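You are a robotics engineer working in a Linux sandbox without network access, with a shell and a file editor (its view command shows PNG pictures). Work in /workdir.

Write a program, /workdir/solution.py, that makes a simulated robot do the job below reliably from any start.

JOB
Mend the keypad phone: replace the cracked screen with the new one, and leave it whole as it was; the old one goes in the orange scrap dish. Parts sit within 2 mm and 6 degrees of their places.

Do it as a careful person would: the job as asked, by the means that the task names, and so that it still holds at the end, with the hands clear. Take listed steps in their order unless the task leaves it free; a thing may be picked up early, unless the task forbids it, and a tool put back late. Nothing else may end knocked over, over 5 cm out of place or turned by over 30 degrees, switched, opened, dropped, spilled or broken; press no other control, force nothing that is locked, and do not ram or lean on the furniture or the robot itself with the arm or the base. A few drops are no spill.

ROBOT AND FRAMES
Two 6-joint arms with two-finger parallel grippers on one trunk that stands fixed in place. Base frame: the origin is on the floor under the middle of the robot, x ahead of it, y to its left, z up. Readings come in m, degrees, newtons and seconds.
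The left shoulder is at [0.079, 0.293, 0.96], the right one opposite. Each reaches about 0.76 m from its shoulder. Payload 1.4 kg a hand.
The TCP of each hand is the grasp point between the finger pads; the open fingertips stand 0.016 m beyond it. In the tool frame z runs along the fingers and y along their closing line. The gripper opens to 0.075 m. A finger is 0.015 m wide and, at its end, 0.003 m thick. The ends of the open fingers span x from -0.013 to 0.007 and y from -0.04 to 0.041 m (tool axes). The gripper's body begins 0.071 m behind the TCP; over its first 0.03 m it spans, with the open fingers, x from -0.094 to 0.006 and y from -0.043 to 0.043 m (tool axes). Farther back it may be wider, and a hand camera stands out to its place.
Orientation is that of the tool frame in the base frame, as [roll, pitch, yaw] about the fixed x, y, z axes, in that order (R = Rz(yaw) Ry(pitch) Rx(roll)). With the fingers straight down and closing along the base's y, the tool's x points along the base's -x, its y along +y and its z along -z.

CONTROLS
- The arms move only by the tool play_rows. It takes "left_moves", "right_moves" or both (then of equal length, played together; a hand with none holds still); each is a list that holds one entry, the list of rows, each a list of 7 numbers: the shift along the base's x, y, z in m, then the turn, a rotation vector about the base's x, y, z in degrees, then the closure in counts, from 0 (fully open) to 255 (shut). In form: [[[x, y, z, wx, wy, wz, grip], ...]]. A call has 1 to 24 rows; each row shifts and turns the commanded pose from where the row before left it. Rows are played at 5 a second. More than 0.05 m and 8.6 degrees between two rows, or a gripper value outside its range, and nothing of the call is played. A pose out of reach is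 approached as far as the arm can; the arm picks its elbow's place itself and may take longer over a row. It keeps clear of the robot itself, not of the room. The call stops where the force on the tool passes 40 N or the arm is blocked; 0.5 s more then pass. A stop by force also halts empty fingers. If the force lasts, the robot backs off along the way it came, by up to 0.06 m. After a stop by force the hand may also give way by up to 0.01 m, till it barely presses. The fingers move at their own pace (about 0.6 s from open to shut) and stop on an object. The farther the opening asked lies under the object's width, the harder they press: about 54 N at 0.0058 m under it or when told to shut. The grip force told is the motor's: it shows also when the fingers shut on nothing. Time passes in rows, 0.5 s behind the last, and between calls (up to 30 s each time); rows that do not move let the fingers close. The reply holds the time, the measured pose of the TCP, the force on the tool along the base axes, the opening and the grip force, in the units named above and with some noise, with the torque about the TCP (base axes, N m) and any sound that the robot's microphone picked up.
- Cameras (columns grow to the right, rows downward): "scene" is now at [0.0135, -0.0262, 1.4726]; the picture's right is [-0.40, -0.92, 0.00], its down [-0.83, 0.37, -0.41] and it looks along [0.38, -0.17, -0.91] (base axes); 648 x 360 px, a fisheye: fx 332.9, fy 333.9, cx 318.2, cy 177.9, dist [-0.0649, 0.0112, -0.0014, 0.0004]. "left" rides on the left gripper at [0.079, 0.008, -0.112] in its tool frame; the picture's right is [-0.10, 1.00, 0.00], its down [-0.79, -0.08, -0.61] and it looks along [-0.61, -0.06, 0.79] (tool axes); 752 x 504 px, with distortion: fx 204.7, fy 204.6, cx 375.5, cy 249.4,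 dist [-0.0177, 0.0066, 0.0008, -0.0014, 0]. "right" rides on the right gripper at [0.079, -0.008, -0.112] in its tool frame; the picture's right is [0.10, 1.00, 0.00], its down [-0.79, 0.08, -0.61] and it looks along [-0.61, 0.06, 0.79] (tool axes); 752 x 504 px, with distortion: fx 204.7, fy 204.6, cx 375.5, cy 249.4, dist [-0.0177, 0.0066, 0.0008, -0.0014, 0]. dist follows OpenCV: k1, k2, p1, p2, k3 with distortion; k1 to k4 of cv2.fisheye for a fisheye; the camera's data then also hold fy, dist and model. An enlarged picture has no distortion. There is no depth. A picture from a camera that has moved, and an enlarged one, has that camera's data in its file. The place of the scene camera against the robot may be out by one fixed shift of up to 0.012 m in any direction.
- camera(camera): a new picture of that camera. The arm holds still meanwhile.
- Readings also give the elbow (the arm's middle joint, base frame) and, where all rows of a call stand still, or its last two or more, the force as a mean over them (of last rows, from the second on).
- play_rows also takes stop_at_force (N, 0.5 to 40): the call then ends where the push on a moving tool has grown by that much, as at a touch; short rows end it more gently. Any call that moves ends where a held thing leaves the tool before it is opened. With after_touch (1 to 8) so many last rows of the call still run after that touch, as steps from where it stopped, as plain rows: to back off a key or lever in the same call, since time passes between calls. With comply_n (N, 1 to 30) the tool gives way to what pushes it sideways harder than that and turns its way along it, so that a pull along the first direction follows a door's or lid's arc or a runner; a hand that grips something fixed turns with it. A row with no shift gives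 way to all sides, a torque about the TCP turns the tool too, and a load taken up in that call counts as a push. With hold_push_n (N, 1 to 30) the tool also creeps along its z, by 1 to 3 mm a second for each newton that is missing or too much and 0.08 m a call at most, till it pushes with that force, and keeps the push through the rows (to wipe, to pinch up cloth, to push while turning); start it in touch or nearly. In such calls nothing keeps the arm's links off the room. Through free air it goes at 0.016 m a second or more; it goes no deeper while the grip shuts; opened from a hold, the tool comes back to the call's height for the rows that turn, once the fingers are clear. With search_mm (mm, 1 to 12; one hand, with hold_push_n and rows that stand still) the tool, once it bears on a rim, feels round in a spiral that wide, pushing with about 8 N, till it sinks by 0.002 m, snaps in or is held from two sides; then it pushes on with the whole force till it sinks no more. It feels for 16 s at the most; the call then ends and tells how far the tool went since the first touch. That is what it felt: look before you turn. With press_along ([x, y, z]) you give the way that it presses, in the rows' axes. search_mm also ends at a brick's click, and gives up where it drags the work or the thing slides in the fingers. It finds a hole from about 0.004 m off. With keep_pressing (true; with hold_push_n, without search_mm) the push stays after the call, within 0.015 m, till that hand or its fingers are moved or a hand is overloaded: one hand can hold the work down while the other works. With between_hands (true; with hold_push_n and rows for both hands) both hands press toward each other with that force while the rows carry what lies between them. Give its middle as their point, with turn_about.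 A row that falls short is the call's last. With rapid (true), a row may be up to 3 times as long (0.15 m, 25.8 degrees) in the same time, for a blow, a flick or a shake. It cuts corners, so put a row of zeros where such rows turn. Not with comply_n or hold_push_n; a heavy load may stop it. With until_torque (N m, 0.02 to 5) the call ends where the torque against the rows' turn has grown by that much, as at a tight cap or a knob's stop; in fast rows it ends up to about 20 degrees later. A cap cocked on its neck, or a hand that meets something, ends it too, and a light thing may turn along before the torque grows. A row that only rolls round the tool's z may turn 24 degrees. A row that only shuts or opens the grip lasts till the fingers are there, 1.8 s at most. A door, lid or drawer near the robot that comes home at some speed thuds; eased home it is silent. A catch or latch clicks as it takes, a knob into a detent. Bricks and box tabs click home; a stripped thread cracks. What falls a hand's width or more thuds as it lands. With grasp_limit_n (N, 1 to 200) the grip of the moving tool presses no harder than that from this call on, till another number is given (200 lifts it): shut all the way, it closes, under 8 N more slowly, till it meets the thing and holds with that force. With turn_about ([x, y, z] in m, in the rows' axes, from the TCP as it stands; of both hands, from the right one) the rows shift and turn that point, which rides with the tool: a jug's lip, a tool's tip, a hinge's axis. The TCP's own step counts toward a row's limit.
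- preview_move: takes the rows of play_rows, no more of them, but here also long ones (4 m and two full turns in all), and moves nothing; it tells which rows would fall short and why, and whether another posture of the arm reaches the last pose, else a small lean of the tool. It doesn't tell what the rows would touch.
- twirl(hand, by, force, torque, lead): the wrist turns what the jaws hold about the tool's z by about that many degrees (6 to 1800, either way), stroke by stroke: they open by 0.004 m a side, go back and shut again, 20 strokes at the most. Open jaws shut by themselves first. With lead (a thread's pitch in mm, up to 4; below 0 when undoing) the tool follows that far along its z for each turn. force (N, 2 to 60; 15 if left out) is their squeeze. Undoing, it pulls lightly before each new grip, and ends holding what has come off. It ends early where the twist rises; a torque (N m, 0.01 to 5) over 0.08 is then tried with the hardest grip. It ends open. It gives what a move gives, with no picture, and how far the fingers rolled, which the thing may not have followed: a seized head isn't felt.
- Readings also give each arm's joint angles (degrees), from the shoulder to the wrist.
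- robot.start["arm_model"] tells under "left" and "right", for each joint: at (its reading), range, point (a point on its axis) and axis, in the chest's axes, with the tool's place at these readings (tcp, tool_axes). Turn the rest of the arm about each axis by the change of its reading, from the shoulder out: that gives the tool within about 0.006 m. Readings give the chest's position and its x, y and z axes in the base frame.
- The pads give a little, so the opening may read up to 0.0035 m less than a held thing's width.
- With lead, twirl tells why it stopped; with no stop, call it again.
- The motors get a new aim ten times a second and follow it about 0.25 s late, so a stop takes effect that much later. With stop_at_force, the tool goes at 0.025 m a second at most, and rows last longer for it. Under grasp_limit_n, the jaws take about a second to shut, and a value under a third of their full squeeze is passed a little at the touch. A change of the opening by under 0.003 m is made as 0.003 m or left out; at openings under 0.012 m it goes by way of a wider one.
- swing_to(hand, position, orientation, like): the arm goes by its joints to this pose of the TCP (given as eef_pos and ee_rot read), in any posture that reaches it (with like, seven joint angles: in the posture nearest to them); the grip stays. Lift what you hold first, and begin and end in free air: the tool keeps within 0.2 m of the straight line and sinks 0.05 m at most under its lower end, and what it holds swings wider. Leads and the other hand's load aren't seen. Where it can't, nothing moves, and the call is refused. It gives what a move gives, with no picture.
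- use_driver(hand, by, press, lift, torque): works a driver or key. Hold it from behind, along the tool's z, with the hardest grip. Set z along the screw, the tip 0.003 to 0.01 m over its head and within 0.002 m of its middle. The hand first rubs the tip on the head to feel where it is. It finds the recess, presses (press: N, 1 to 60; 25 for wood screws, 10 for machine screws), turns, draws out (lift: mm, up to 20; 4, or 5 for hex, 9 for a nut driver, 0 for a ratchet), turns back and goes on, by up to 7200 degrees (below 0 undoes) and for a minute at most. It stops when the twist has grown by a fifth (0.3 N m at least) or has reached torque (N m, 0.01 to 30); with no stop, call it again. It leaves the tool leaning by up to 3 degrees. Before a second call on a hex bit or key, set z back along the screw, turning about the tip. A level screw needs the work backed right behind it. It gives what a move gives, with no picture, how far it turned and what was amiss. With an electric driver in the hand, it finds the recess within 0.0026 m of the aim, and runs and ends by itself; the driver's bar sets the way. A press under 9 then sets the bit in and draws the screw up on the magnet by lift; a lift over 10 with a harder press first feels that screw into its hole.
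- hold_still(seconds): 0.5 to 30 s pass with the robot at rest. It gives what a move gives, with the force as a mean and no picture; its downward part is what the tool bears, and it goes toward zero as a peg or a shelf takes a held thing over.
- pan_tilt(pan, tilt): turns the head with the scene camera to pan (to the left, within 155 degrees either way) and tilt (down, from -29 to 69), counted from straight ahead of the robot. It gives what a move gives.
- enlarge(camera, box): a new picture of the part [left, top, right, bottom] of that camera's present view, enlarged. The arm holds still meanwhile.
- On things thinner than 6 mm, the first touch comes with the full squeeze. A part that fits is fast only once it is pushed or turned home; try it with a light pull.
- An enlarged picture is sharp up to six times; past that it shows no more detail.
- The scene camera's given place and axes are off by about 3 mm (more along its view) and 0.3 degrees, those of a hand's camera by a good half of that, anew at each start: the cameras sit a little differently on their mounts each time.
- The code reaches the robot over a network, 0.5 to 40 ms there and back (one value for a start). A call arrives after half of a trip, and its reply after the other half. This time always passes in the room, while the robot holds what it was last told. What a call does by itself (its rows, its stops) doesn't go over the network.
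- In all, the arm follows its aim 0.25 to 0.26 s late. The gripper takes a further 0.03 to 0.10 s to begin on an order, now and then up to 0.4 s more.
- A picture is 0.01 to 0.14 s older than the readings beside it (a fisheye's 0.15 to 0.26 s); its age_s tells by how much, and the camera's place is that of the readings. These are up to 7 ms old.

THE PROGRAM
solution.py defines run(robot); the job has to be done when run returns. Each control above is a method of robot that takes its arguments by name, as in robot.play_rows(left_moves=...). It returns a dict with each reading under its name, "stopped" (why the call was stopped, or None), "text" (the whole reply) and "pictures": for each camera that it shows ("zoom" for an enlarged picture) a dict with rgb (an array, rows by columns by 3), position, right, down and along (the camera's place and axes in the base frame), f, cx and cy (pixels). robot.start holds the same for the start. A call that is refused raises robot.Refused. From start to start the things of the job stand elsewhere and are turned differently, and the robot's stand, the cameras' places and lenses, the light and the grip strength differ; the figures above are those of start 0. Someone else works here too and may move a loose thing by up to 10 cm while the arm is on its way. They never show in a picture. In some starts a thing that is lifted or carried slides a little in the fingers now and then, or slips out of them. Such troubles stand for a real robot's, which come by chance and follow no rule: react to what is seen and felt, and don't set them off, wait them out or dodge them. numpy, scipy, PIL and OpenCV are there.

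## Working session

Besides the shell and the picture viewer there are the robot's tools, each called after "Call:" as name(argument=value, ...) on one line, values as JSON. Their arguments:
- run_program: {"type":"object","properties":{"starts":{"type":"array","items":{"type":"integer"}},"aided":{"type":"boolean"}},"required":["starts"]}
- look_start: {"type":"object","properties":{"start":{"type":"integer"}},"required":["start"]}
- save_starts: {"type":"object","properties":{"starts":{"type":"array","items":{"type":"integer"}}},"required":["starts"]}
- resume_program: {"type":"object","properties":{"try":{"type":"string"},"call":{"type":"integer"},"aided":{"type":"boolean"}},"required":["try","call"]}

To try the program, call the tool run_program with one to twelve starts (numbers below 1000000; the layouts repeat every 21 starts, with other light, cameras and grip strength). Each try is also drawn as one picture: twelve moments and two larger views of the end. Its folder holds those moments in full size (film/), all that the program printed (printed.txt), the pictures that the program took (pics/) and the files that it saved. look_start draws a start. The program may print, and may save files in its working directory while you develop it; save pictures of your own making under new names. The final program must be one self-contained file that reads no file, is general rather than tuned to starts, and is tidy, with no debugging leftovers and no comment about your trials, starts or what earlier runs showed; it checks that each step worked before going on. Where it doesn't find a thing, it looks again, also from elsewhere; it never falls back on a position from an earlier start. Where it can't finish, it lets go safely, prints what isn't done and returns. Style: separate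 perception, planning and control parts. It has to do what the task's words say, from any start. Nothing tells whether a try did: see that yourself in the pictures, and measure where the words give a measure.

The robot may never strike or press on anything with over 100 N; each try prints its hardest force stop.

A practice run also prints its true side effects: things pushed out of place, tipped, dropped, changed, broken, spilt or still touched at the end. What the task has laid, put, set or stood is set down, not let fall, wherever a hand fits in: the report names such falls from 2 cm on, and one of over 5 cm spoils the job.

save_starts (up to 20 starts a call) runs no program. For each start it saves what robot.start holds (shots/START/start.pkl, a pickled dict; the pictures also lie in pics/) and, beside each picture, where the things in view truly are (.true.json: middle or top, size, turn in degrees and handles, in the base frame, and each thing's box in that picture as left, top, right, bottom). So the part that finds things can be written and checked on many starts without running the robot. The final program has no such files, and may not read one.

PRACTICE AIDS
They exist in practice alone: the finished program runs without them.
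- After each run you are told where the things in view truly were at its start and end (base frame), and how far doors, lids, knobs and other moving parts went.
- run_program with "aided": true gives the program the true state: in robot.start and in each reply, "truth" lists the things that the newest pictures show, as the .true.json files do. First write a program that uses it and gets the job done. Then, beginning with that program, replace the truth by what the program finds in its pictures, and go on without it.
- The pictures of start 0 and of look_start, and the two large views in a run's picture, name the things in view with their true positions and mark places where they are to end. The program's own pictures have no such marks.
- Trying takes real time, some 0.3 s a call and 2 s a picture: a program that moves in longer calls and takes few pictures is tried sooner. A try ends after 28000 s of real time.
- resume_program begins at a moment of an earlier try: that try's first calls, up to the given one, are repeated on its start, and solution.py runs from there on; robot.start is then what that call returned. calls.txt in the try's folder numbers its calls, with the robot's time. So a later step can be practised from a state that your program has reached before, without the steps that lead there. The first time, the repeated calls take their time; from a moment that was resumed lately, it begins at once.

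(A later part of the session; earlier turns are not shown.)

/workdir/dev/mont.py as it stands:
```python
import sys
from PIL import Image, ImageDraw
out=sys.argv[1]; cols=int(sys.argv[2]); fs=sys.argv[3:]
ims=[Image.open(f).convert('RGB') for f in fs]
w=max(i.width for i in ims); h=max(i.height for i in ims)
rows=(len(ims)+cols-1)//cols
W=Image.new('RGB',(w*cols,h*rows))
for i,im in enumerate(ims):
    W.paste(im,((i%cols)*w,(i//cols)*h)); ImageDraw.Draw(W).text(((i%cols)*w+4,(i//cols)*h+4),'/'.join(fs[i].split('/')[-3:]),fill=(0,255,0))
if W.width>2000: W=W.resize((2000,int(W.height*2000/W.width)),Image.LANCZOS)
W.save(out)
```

```bash
cd /workdir && for s in 6 8 9; do echo "=== $s"; grep -v "press [0-9]* .*] $" runs/041_start$s/log.txt; done
```

```text
=== 6
[0] == find the things 0.0
[6] == check the hand's camera None
[17] == take off the cover None
[27] grip cover 46.9 3.31 3.54 0.98
[36] touch cover [ 1.39 -0.7   1.58 -0.16 -0.45  0.19]
[40] == take off the frame None
[50] grip frame 42.7 2.24 2.74 0.95
[60] touch frame [ 0.59  0.82  1.18  0.09 -0.07 -0.09]
[64] == put the cracked screen in the dish None
[74] grip cracked screen 32.9 2.2 2.51 0.78
[84] touch cracked screen [ 0.14  0.39 -0.24  0.09 -0.17 -0.13]
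[88] == put in the new screen None
[101] grip new screen 32.9 2.11 2.69 0.86
[108]   seen [ 0.48  0.43 -0.63 -0.22 -0.41  0.2 ] [ -2.94   2.14 -23.91] 0.94
[113]   seen [-0.12 -0.27  0.18  0.84 -2.68  0.09] [ -2.85   1.87 -26.17] 0.88
[113] slide 2 [ 0.14 -0.27 -0.99  1.39 -4.94  0.12]
[115]   seen [-0.19 -0.3  -0.02  0.45 -3.11 -0.07] [ -2.95   1.76 -25.82] 0.9
[115] slide 3 [-0.06 -0.3  -1.15  0.87 -5.02 -0.1 ]
[120] seated new screen 0.97 [-0.85 -0.14  0.47 -0.46 -0.11  0.1 ]
[120] == press the frame back on None
[130] grip frame 42.7 2.02 2.5 0.93
[137]   seen [-0.89  0.07 -0.23  0.39  0.34  0.21] [ -8.6    2.07 -17.52] 0.94
[139]   seen [ 0.38 -0.15  0.34  0.35  0.09 -0.08] [ -8.66   2.16 -17.49] 0.95
[140] sink
[141]   seen [ 0.37 -0.26  1.17  0.36  0.28 -0.14] [ -8.57   2.03 -17.55] 0.95
[144] press 14 [-1.25 -0.06 -2.36  0.19  0.07 -0.2 ] snap
[149] seated frame 0.97 [ 0.1  -0.1  -0.26 -0.37  0.16 -0.12]
[149] == press the cover back on None
[162] grip cover 46.9 6.14 6.29 0.96
[171] grip cover 46.9 2.62 2.71 0.95
[178]   seen [-1.    0.39  0.16 -0.03  0.11 -0.01] [ -4.95   2.61 -29.99] 0.97
[180]   seen [ 0.11  0.14  0.79 -0.06 -0.09  0.02] [ -5.     2.68 -29.99] 0.96
[181] sink
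[182]   seen [ 0.16 -0.02  1.31  0.07  0.22  0.09] [ -4.96   2.64 -30.01] 0.97
[185] press 14 [-1.73  0.43 -2.19  0.21  0.1  -0.15] snap
[190] seated cover 0.97 [-0.3  -0.05  0.05 -0.21  0.31 -0.09]
[192] The phone is mended.
[192] cpu 32.47
=== 8
[0] == find the things 0.0
[6] == check the hand's camera None
[17] == take off the cover None
[28] grip cover 46.9 3.08 3.78 0.97
[38] touch cover [ 0.06 -0.22 -0.36 -0.1  -0.08  0.03]
[42] == take off the frame None
[53] grip frame 42.8 3.21 3.45 0.97
[62] touch frame [-4.16 -0.5  -2.5   0.06  0.69  0.02]
[63] touch frame [-4.03 -0.51 -5.14  0.06  0.69  0.02]
[67] == put the cracked screen in the dish None
[79] grip cracked screen 33.0 1.39 1.06 0.97
[88] touch cracked screen [ 0.88 -0.37 -0.72  0.04 -0.12  0.18]
[92] == put in the new screen None
[104] grip new screen 33.0 1.35 1.37 0.97
[111]   seen [-0.79  0.15 -1.95  0.14 -0.02 -0.28] [-3.33  1.27 -3.67] 0.92
[116]   seen [-0.37 -0.31  0.04  0.71 -4.46 -0.03] [-3.21  1.12 -3.82] 0.9
[116] slide 2 [-0.23 -0.33 -0.14  0.67 -4.62 -0.03]
[121] seated new screen 0.98 [-0.46 -0.25  0.2  -0.2  -0.02 -0.05]
[121] == press the frame back on None
[132] grip frame 42.8 1.82 2.35 0.95
[139]   seen [-2.18  0.79 -0.09  0.43  0.55  0.11] [-8.43  1.86 -3.77] 0.95
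[143]   seen [ 0.39 -0.32 -1.13  0.2   0.07 -0.1 ] [-8.37  1.77 -3.85] 0.96
[144] sink
[145]   seen [ 0.42 -0.36  0.93 -0.68 -0.13 -0.25] [-8.57  2.17 -3.63] 0.93
[149] press 17 [-1.02  0.52 -3.76 -0.37  0.37  0.07] snap
[154] seated frame 0.95 [ 0.16 -0.06 -0.36 -0.87  0.23  0.02]
[154] == press the cover back on None
[169] grip cover 46.9 1.02 1.19 0.96
[179] grip cover 46.9 2.15 1.6 0.97
[187]   seen [-0.79  1.24 -0.35  0.18  0.32  0.1 ] [ -3.96   2.16 -19.58] 0.97
[192]   seen [-0.37  0.14  1.   -0.01  0.29  0.14] [ -4.     2.18 -19.53] 0.97
[193] sink
[194]   seen [ 0.94 -0.91  5.71 -0.03  0.47  0.11] [ -3.87   2.09 -19.61] 0.97
[195] sink
[196]   seen [ 0.33 -0.52  4.44  0.14  0.52  0.13] [ -3.92   2.12 -19.6 ] 0.97
[200]   seen [ 0.31  0.39 -0.49  0.04  0.07  0.13] [ -3.92   2.12 -19.61] 0.97
[201] sink
[202]   seen [ 0.41 -0.07  1.24  0.1   0.37 -0.11] [ -3.98   2.18 -19.57] 0.97
[207] press 20 [-1.73  0.64 -4.22 -0.14  0.27  0.06] snap
[212] seated cover 0.98 [-0.28 -0.02  0.32 -0.22  0.11 -0.05]
[214] The phone is mended.
[214] cpu 29.63
=== 9
[0] == find the things 0.0
[6] == check the hand's camera None
[17] == take off the cover None
[28] grip cover 46.9 2.87 2.85 0.98
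[38] touch cover [-0.85 -0.19  0.57 -0.04  0.02  0.1 ]
[42] == take off the frame None
[53] grip frame 42.7 1.45 1.78 0.97
[65] touch frame [-1.21  0.15 -0.67  0.13  0.09 -0.  ]
[69] == put the cracked screen in the dish None
[79] grip cracked screen 32.9 2.27 2.68 0.73
[87] touch cracked screen [-0.94  0.66 -2.82  0.16  0.39 -0.13]
[88] touch cracked screen [-0.75  0.51 -3.09 -0.01  0.18 -0.14]
[109] grip cracked screen 33.3 0.64 -0.8 0.82
[119] touch cracked screen [-1.01 -0.97 -1.9  -0.18  0.35  0.01]
[123] == put in the new screen None
[130] Trouble: the new screen is not where it was expected.
[134] == put in the new screen None
[144] grip new screen 32.9 2.93 3.06 0.83
[151] grip new screen 32.9 2.73 3.35 0.83
[158]   seen [-0.44 -0.46 -2.27  0.29  0.09 -0.05] [ -1.15   2.72 -30.57] 0.89
[161]   seen [ 0.35  0.6  -0.19  0.41 -0.23  0.29] [ -1.19   2.73 -30.54] 0.88
[166]   seen [-0.97 -0.29  0.26  0.39 -0.69  0.06] [ -0.46   2.41 -34.94] 0.89
[166] slide 2 [ 0.09 -0.32 -1.72  0.68 -5.1   0.15]
[171] seated new screen 0.89 [-0.59 -0.14  0.17 -0.16 -0.31  0.03]
[171] == press the frame back on None
[181] grip frame 42.7 2.22 2.34 0.93
[188]   seen [-2.06  0.84 -3.26  0.12  0.31 -0.16] [ -9.84   2.35 -27.91] 0.97
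[193]   seen [-0.58 -0.45  1.01 -0.11 -0.01 -0.26] [ -9.81   2.36 -27.93] 0.96
[198]   seen [-0.74 -0.14 -1.57  0.21  0.71 -0.11] [ -9.8    2.34 -27.93] 0.97
[203]   seen [-0.21  0.97 -0.13  0.38  0.42  0.  ] [ -9.81   2.35 -27.91] 0.97
[206] sink
[207]   seen [-0.13 -0.31  1.46  0.12  0.59 -0.18] [ -9.75   2.3  -27.94] 0.97
[210] press 14 [-1.47  1.15 -2.61  0.12  0.13  0.02] snap
[215] seated frame 0.85 [-0.25 -0.08 -0.08  0.11  0.4   0.02]
[215] == press the cover back on None
[220] Trouble: the cover is not where it was expected.
[224] == press the cover back on None
[236] grip cover 46.9 2.25 3.95 0.95
[243]   seen [-0.3  -0.64 -1.55  0.09  0.21 -0.07] [ -4.55   2.23 -30.08] 0.97
[245]   seen [-0.42  0.46 -1.23  0.32  0.26  0.23] [ -4.55   2.24 -30.07] 0.96
[247]   seen [ 0.11  0.06  1.04  0.12 -0.01  0.27] [ -4.54   2.26 -30.08] 0.96
[248] sink
[249]   seen [ 0.19 -0.15  1.24  0.21  0.18  0.08] [ -4.57   2.25 -30.06] 0.97
[252] press 14 [-1.78  0.56 -3.08  0.27  0.15 -0.16] snap
[257] seated cover 0.98 [-0.27 -0.01 -0.21 -0.08  0.43  0.08]
[259] The phone is mended.
[259] cpu 52.26
```

```bash
cd /workdir && ls runs/041_start5/v1[01]* runs/041_start7/v10* runs/041_start9/v1[23]* runs/041_start9/v2[12]* | tr '\n' ' '; python dev/mont.py /tmp/m.png 4 runs/041_start5/v106.jpg runs/041_start5/v11[0-6].jpg runs/041_start7/v104.jpg runs/041_start7/v108.jpg runs/041_start9/v130.jpg runs/041_start9/v134.jpg runs/041_start9/v220.jpg runs/041_start9/v224.jpg
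```

```text
runs/041_start5/v101.jpg runs/041_start5/v106.jpg runs/041_start5/v110.jpg runs/041_start5/v114.jpg runs/041_start5/v116.jpg runs/041_start7/v104.jpg runs/041_start7/v108.jpg runs/041_start9/v123.jpg runs/041_start9/v127.jpg runs/041_start9/v130.jpg runs/041_start9/v134.jpg runs/041_start9/v138.jpg runs/041_start9/v214.jpg runs/041_start9/v215.jpg runs/041_start9/v220.jpg runs/041_start9/v224.jpg runs/041_start9/v228.jpg 
```

View /tmp/m.png

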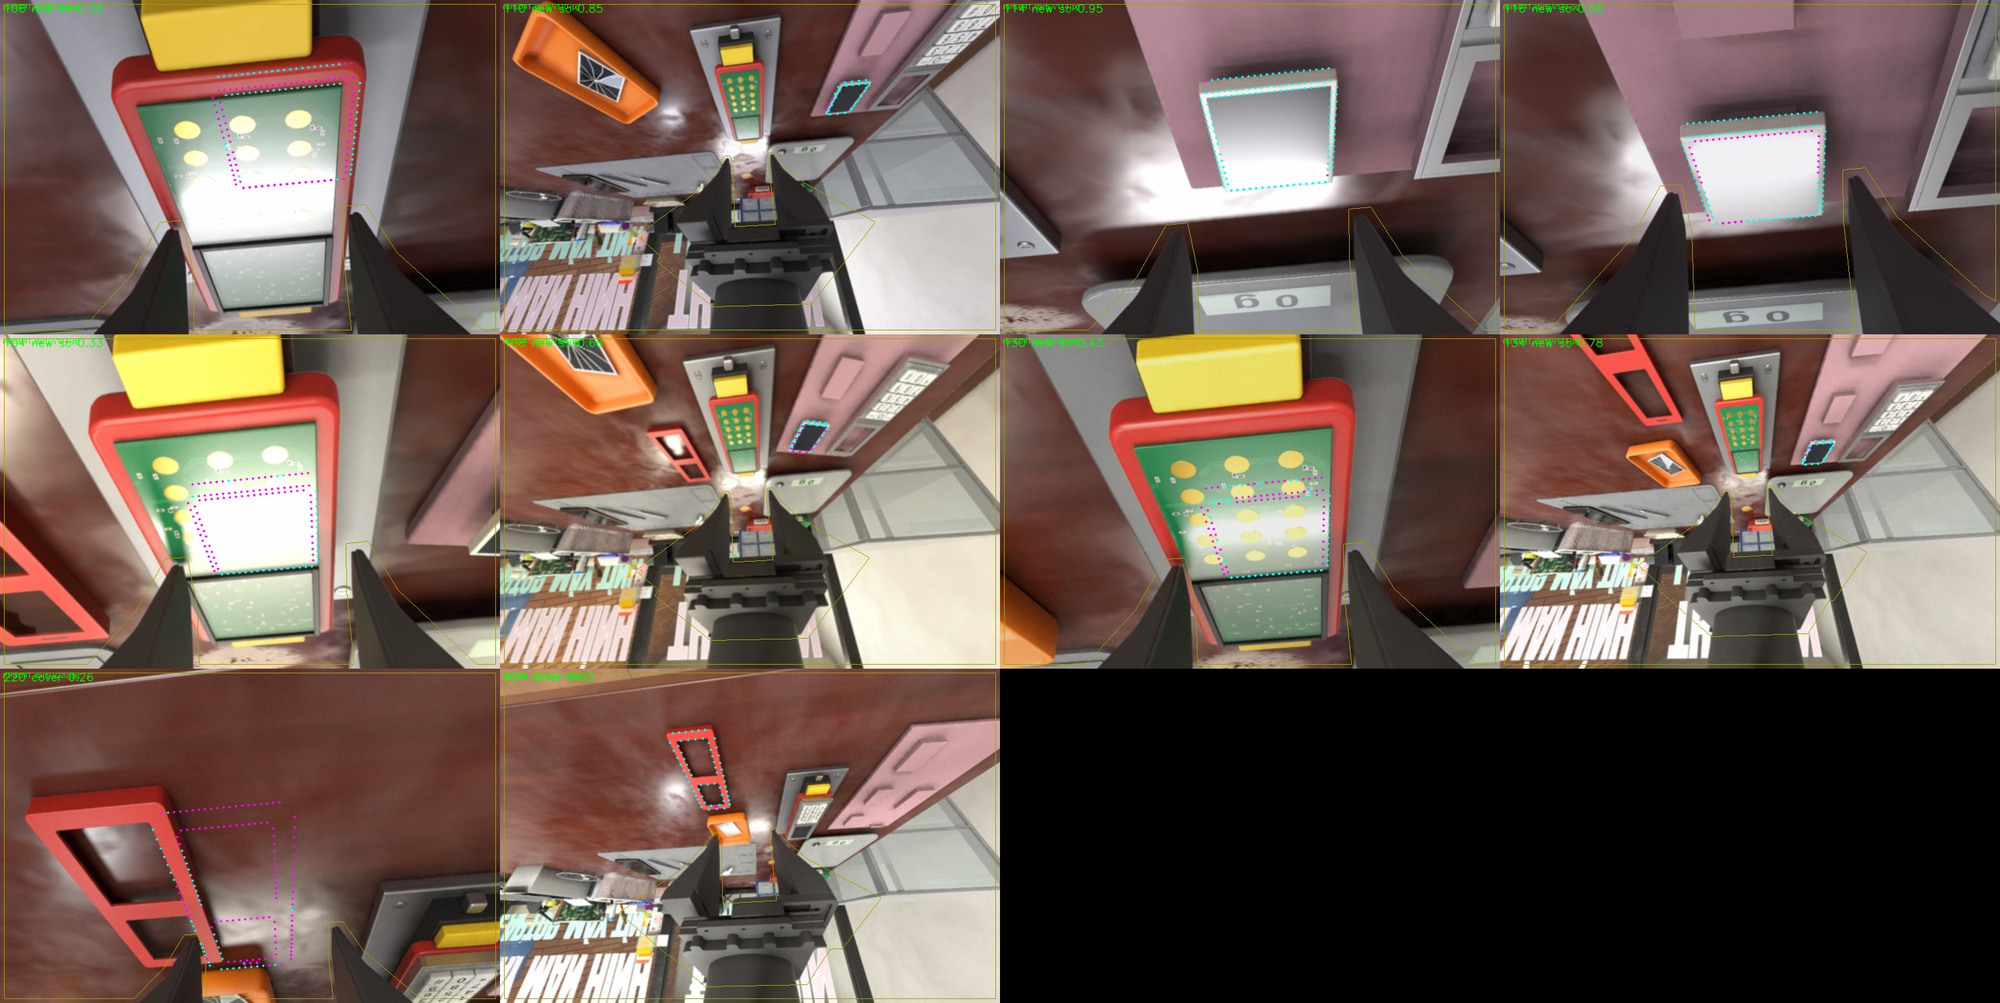

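```bash
cd /workdir; ls; wc -l src/*.py dev/*; cat src/a_geometry.py src/b_shapes.py
```

```text
__pycache__
dev
pics
runs
shots
solution.py
src
start0
    87 src/a_geometry.py
   128 src/b_shapes.py
   205 src/c_perception.py
   276 src/d_bench.py
    76 src/e_planning.py
   238 src/f_control.py
   240 src/g_skills.py
   143 src/h_job.py
    50 dev/ba.py
    18 dev/ba2.py
    47 dev/ba3.py
    50 dev/base.py
     3 dev/build.sh
    66 dev/dbg.py
    16 dev/draw.py
    15 dev/dv.py
    25 dev/e1.py
    20 dev/e2.py
    14 dev/e3.py
    14 dev/e4.py
    20 dev/e5.py
    31 dev/e6.py
    97 dev/exp.py
    29 dev/kin.py
     1 dev/mk.sh
    11 dev/mont.py
    21 dev/off.py
    20 dev/ortho.py
     5 dev/raw.py
     5 dev/raw2.py
     3 dev/res.sh
    18 dev/t1.py
    39 dev/t10.py
    37 dev/t11.py
    16 dev/t12.py
    61 dev/t13.py
     7 dev/t14.py
    20 dev/t15.py
    10 dev/t16.py
    20 dev/t17.py
    15 dev/t18.py
    11 dev/t19.py
    32 dev/t2.py
    14 dev/t3.py
    15 dev/t4.py
    19 dev/t5.py
    12 dev/t6.py
    23 dev/t7.py
    18 dev/t8.py
    19 dev/t9.py
     9 dev/tr.py
   120 dev/vis.py
  2509 total
"""Replace the cracked screen of a keypad phone that is clamped in a vise.

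The cover and the screen frame (with the keypad in it) come off, the cracked screen goes into the
orange dish, the new one into the pocket, and frame and cover are pressed back on. Every step is
steered and checked by fitting edge models of the parts to the camera's pictures.

Lengths are in mm, angles in degrees and forces in N. A pose is a 4 x 4 matrix.
"""
import itertools
from dataclasses import dataclass, replace

import cv2
import numpy as np
from scipy.spatial.transform import Rotation

# ======================================================================================
# Geometry
# ======================================================================================


def pose(rotation=np.eye(3), position=(0, 0, 0)):
    result = np.eye(4)
    result[:3, :3], result[:3, 3] = rotation, position
    return result


def rotation_by(vector):
    return cv2.Rodrigues(np.radians(np.asarray(vector, float)))[0]


def twist(motion):
    """The pose made of a shift and a rotation vector."""
    return pose(rotation_by(motion[3:]), motion[:3])


def flat(x=0.0, y=0.0, z=0.0, yaw=0.0):
    return twist((x, y, z, 0, 0, yaw))


def inverse(T):
    return pose(T[:3, :3].T, -T[:3, :3].T @ T[:3, 3])


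def apply(T, points):
    return np.asarray(points) @ T[:3, :3].T + T[:3, 3]


def difference(goal, now):
    """The shift and the rotation vector, in the common frame, that lead from one pose to another."""
    turn = Rotation.from_matrix(goal[:3, :3] @ now[:3, :3].T).as_rotvec(degrees=True)
    return np.r_[goal[:3, 3] - now[:3, 3], turn]


def moved(T, motion):
    """The pose after a shift and a turn about its own origin, both in the common frame."""
    return pose(rotation_by(motion[3:]) @ T[:3, :3], T[:3, 3] + motion[:3])


def raised(T, height):
    return flat(z=height) @ T


def offset_from(reference, T):
    """Shift and rotation vector of a pose, seen from the reference."""
    return difference(inverse(reference) @ T, np.eye(4))


def yaw_of(T):
    return np.degrees(np.arctan2(T[1, 0], T[0, 0]))


def slant_of(T):
    return np.degrees(np.arccos(np.clip(T[2, 2], -1, 1)))


def levelled(T):
    return flat(*T[:3, 3], yaw_of(T))


def unit(vectors):
    return vectors / np.maximum(np.linalg.norm(vectors, axis=-1, keepdims=True), 1e-9)


def within(motion, tolerance):
    return bool(np.all(np.abs(motion) <= tolerance))


# ======================================================================================
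# Shapes of the things: the origin is the middle of the underside, x points to the screen's end
# ======================================================================================

# The way the Lab colour changes from the outside of an edge to its inside.
ANY = np.zeros(3)
LIGHT, RED, YELLOW, LIME, GREEN, GOLD, ORANGE = unit(np.array(
    [(1, 0, 0), (0, 1, 0.3), (0.3, 0, 1), (0.6, -0.7, 0.4), (0.5, -1, 0.4), (0.5, 0.7, 0.7), (0.4, 0.4, 1)]))


class Shape:
    """Straight edges and the boxes that hide what is behind them.

    An edge has a start, an end, its inward direction, a colour hint and a facing: it shows only
    where its wall faces the camera (1), only where it does not (-1), or in either case (0).
    """

    def __init__(self, edges, solids=()):
        self.edges = np.array(edges, float)
        self.start, self.end, self.inward, self.hint = np.split(self.edges[:, :12], 4, axis=1)
        self.facing = self.edges[:, 12]
        self.solids = np.array(solids, float).reshape(-1, 3, 2)
        self.radius = np.abs(np.r_[self.start, self.end][:, :2]).max()
        self.corners = np.array([point for box in self.solids for point in itertools.product(*box)])

    def joined(self, other, shift):
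        """This shape with another one set on it."""
        edges = other.edges + np.r_[shift, shift, np.zeros(7)]
        return Shape(np.r_[self.edges, edges], np.r_[self.solids, other.solids + np.reshape(shift, (3, 1))])


def outline(near, far, half_width, z, hint, trim=1.0, sides="nflr", y=0.0, facing=0):
    """The edges of a level rectangle: near, far, left and right."""
    left, right = y + half_width, y - half_width
    edges = {"n": [near, right + trim, z, near, left - trim, z, 1, 0, 0],
             "f": [far, right + trim, z, far, left - trim, z, -1, 0, 0],
             "l": [near + trim, left, z, far - trim, left, z, 0, -1, 0],
             "r": [near + trim, right, z, far - trim, right, z, 0, 1, 0]}
    return [np.r_[edges[side], hint, facing] for side in sides]


def discs(xs, ys, z, radius, hint):
    edges = []
    for x, y, angle in itertools.product(xs, ys, np.radians(range(0, 360, 45))):
        out = np.array([np.cos(angle), np.sin(angle), 0])
        middle, along = (x, y, z) + radius * out, np.cross((0, 0, 0.3), out)
        edges.append(np.r_[middle - along, middle + along, -out, hint, 0])
    return edges


def block(half_length, half_width, bottom, top):
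    return -half_length, half_length, -half_width, half_width, bottom, top


def finger_shape(opening):
    """The outlines of both fingers in the hand's frame."""
    lines = [((1, 0.08, 0), (7, 0.08, 0), (0, 0, 1)),
             ((13.82, 0.08, 2.7), (30.32, 0.08, 24.7), (-1, 0, 0)),
             ((-0.59, 3.47, 3.7), (-0.59, 6.29, 19.7), (0, -1, 0)),
             ((-0.94, 7.46, 27.7), (-0.94, 14.51, 44.7), (0, -1, 0)),
             ((-0.51, 0.3, 0.7), (-0.51, 1.5, 0.7), (1, 0, 1))]
    gap = np.array([0, opening / 2, 0])
    return Shape([np.r_[(start + gap) * side, (end + gap) * side, inward * side, -LIGHT, 0]
                  for start, end, inward in lines for side in np.array([(1, 1, 1), (1, -1, 1)])])


def hand_hulls(opening):
    """Convex pieces that cover the fingers and the gripper's body, in the hand's frame."""
    sections = [(-1, 13, 4.5), (22, 30, 8), (50, 53, 18.5), (85, 65, 45)]
    fingers = [[(x, side * (opening / 2 + y), z) for z, front, thick in pair
                for x in (-2, front) for y in (-1, thick)]
               for side in (1, -1) for pair in zip(sections, sections[1:])]
    return fingers + [list(itertools.product((-3, 100), (-46, 46), (84, 100)))]


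VISE = Shape(outline(-75.5, 75.5, 39.7, 7, ANY, 2) + discs((-66, 66), (-30, 30), 8.4, 3.1, ANY)
             + [edge for y in (-30, 30) for edge in outline(-66.2, -65.55, 2.7, 9, -LIGHT, 1, "nf", y)]
             + [edge for y in (-10.5, 10.5) for edge in outline(-69.8, 0, 5.5, 8.8, -LIGHT, 1, "n", y)]
             + outline(-70, -56, 15.8, 22, -LIGHT, 1, "lr")
             + outline(-68, 0, 13.9, 22.8, YELLOW, 1, "n") + outline(-68, -56, 14, 27.5, YELLOW, 1, "lr")
             + outline(-68, -56.4, 13.9, 28, LIME, 1, "f") + outline(56, 68.1, 13.9, 27.75, YELLOW, 1, "flr")
             + outline(-55.8, 0, 23.8, 23.2, RED, 4, "n"),
             [block(75.7, 39.6, 0, 7.2), block(70, 16, 0, 22), block(68, 13.8, 22, 27.6),
              block(55.6, 23.4, 22.4, 30.3), (-76, -70, -4, 4, 11, 19)])
BOARD = Shape(outline(-51.5, 2.56, 19.1, 31.1, -RED, 1, "nlr") + outline(-51.5, 2.56, 19.1, 31.4, GREEN, 1, "f")
              + discs(-44.05 + 9 * np.arange(5), (-10.95, 0, 10.95), 31.1, 2.56, GOLD)
              + outline(2.6, 51.7, 19.6, 30.7, -RED, 1, "flr") + outline(4.6, 49.4, 17.45, 31.1, GREEN, 1, "flr"),
              [(2.5, 4.6, -19.6, 19.6, 31.1, 33)])
SCREEN = Shape(outline(-22, 22, 16.9, 3.95, LIGHT, 1, "nfflr") + outline(-22, 22, 16.9, 0.1, LIGHT, facing=1)
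               + outline(-20.5, 0, 15.4, 4.2, -LIGHT, 1, "nlr") + outline(0, 20.5, 15.4, 4.2, ANY, 1, "lr"),
               [block(22, 17, 0, 4)])
FRAME = Shape(outline(-54.1, 53.9, 21.8, 6.2, ANY) + outline(-54.05, 53.9, 21.8, 0.25, ANY)
              + outline(7, 46.9, 14.9, 6.2, -LIGHT) + outline(-51.7, -2.4, 19.75, 6.2, -LIGHT, 1, "lr"),
              [block(53.9, 21.8, 0, 6.2)])
KEYPAD = Shape(outline(-21, 21, 16, 6.75, LIGHT, 2, "lr"), [block(21, 16, 2, 6.75)])
COVER = Shape(outline(-56.1, 56, 23.9, 8.3, ANY, 4) + outline(50.5, 52.1, 5.9, 8.3, -RED, 0.3, "nf")
              + outline(6.3, 47.4, 15.4, 8.3, -RED, 1, "nlr") + outline(6.3, 47.4, 15.4, 8.3, -LIGHT, 1, "f")
              + outline(-48.7, -4.9, 16.7, 8.3, -RED, 1, "nlr"),
              [block(56, 23.8, 0, 8.3)])
MAT = Shape(outline(-95, 95, 65, 3, LIGHT, 3), [block(95, 65, 0, 3)])
DISH = Shape(outline(-45, 45, 37.5, 19.7, ORANGE, 7, facing=-1) + outline(-43.2, 43.2, 35.7, 0.5, ORANGE, 7, facing=1),
             [block(43.5, 36, 0, 20)])


@dataclass(frozen=True)
class Part:
    """A part of the phone: where it sits, and how it is gripped and put back."""
    shape: Shape
    seat: np.ndarray    # its place in the vise's frame
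    width: float
    heel: float         # where along it the fingertips' heels go
    bite: tuple         # the least and the most that they may stay above its underside
    squeeze: float
    entry: float        # the height over its seat from which it may touch the phone
    snaps: bool         # whether it has to be pressed home


PARTS = {
    "cracked screen": Part(SCREEN, flat(27, 0, 31.1), 34, -3, (0.3, 3.0), 20, 2, False),
    "new screen": Part(SCREEN, flat(27, 0, 31.1), 34, -3, (1.2, 2.9), 20, 2, False),
    "frame": Part(FRAME.joined(KEYPAD, (-27, 0, 2.7)), flat(0, 0, 30.3), 43.6, -9, (0.7, 3.7), 35, 5, True),
    "cover": Part(COVER, flat(0, 0, 30.3), 47.6, -4, (1.2, 5.0), 35, 7, True),
}
SCREEN_CORNER = flat(-22, -17)      # near, right and below
FRAME_REST = flat(30, 31, 13)       # on the mat
DISH_FLOOR = flat(z=4)
```

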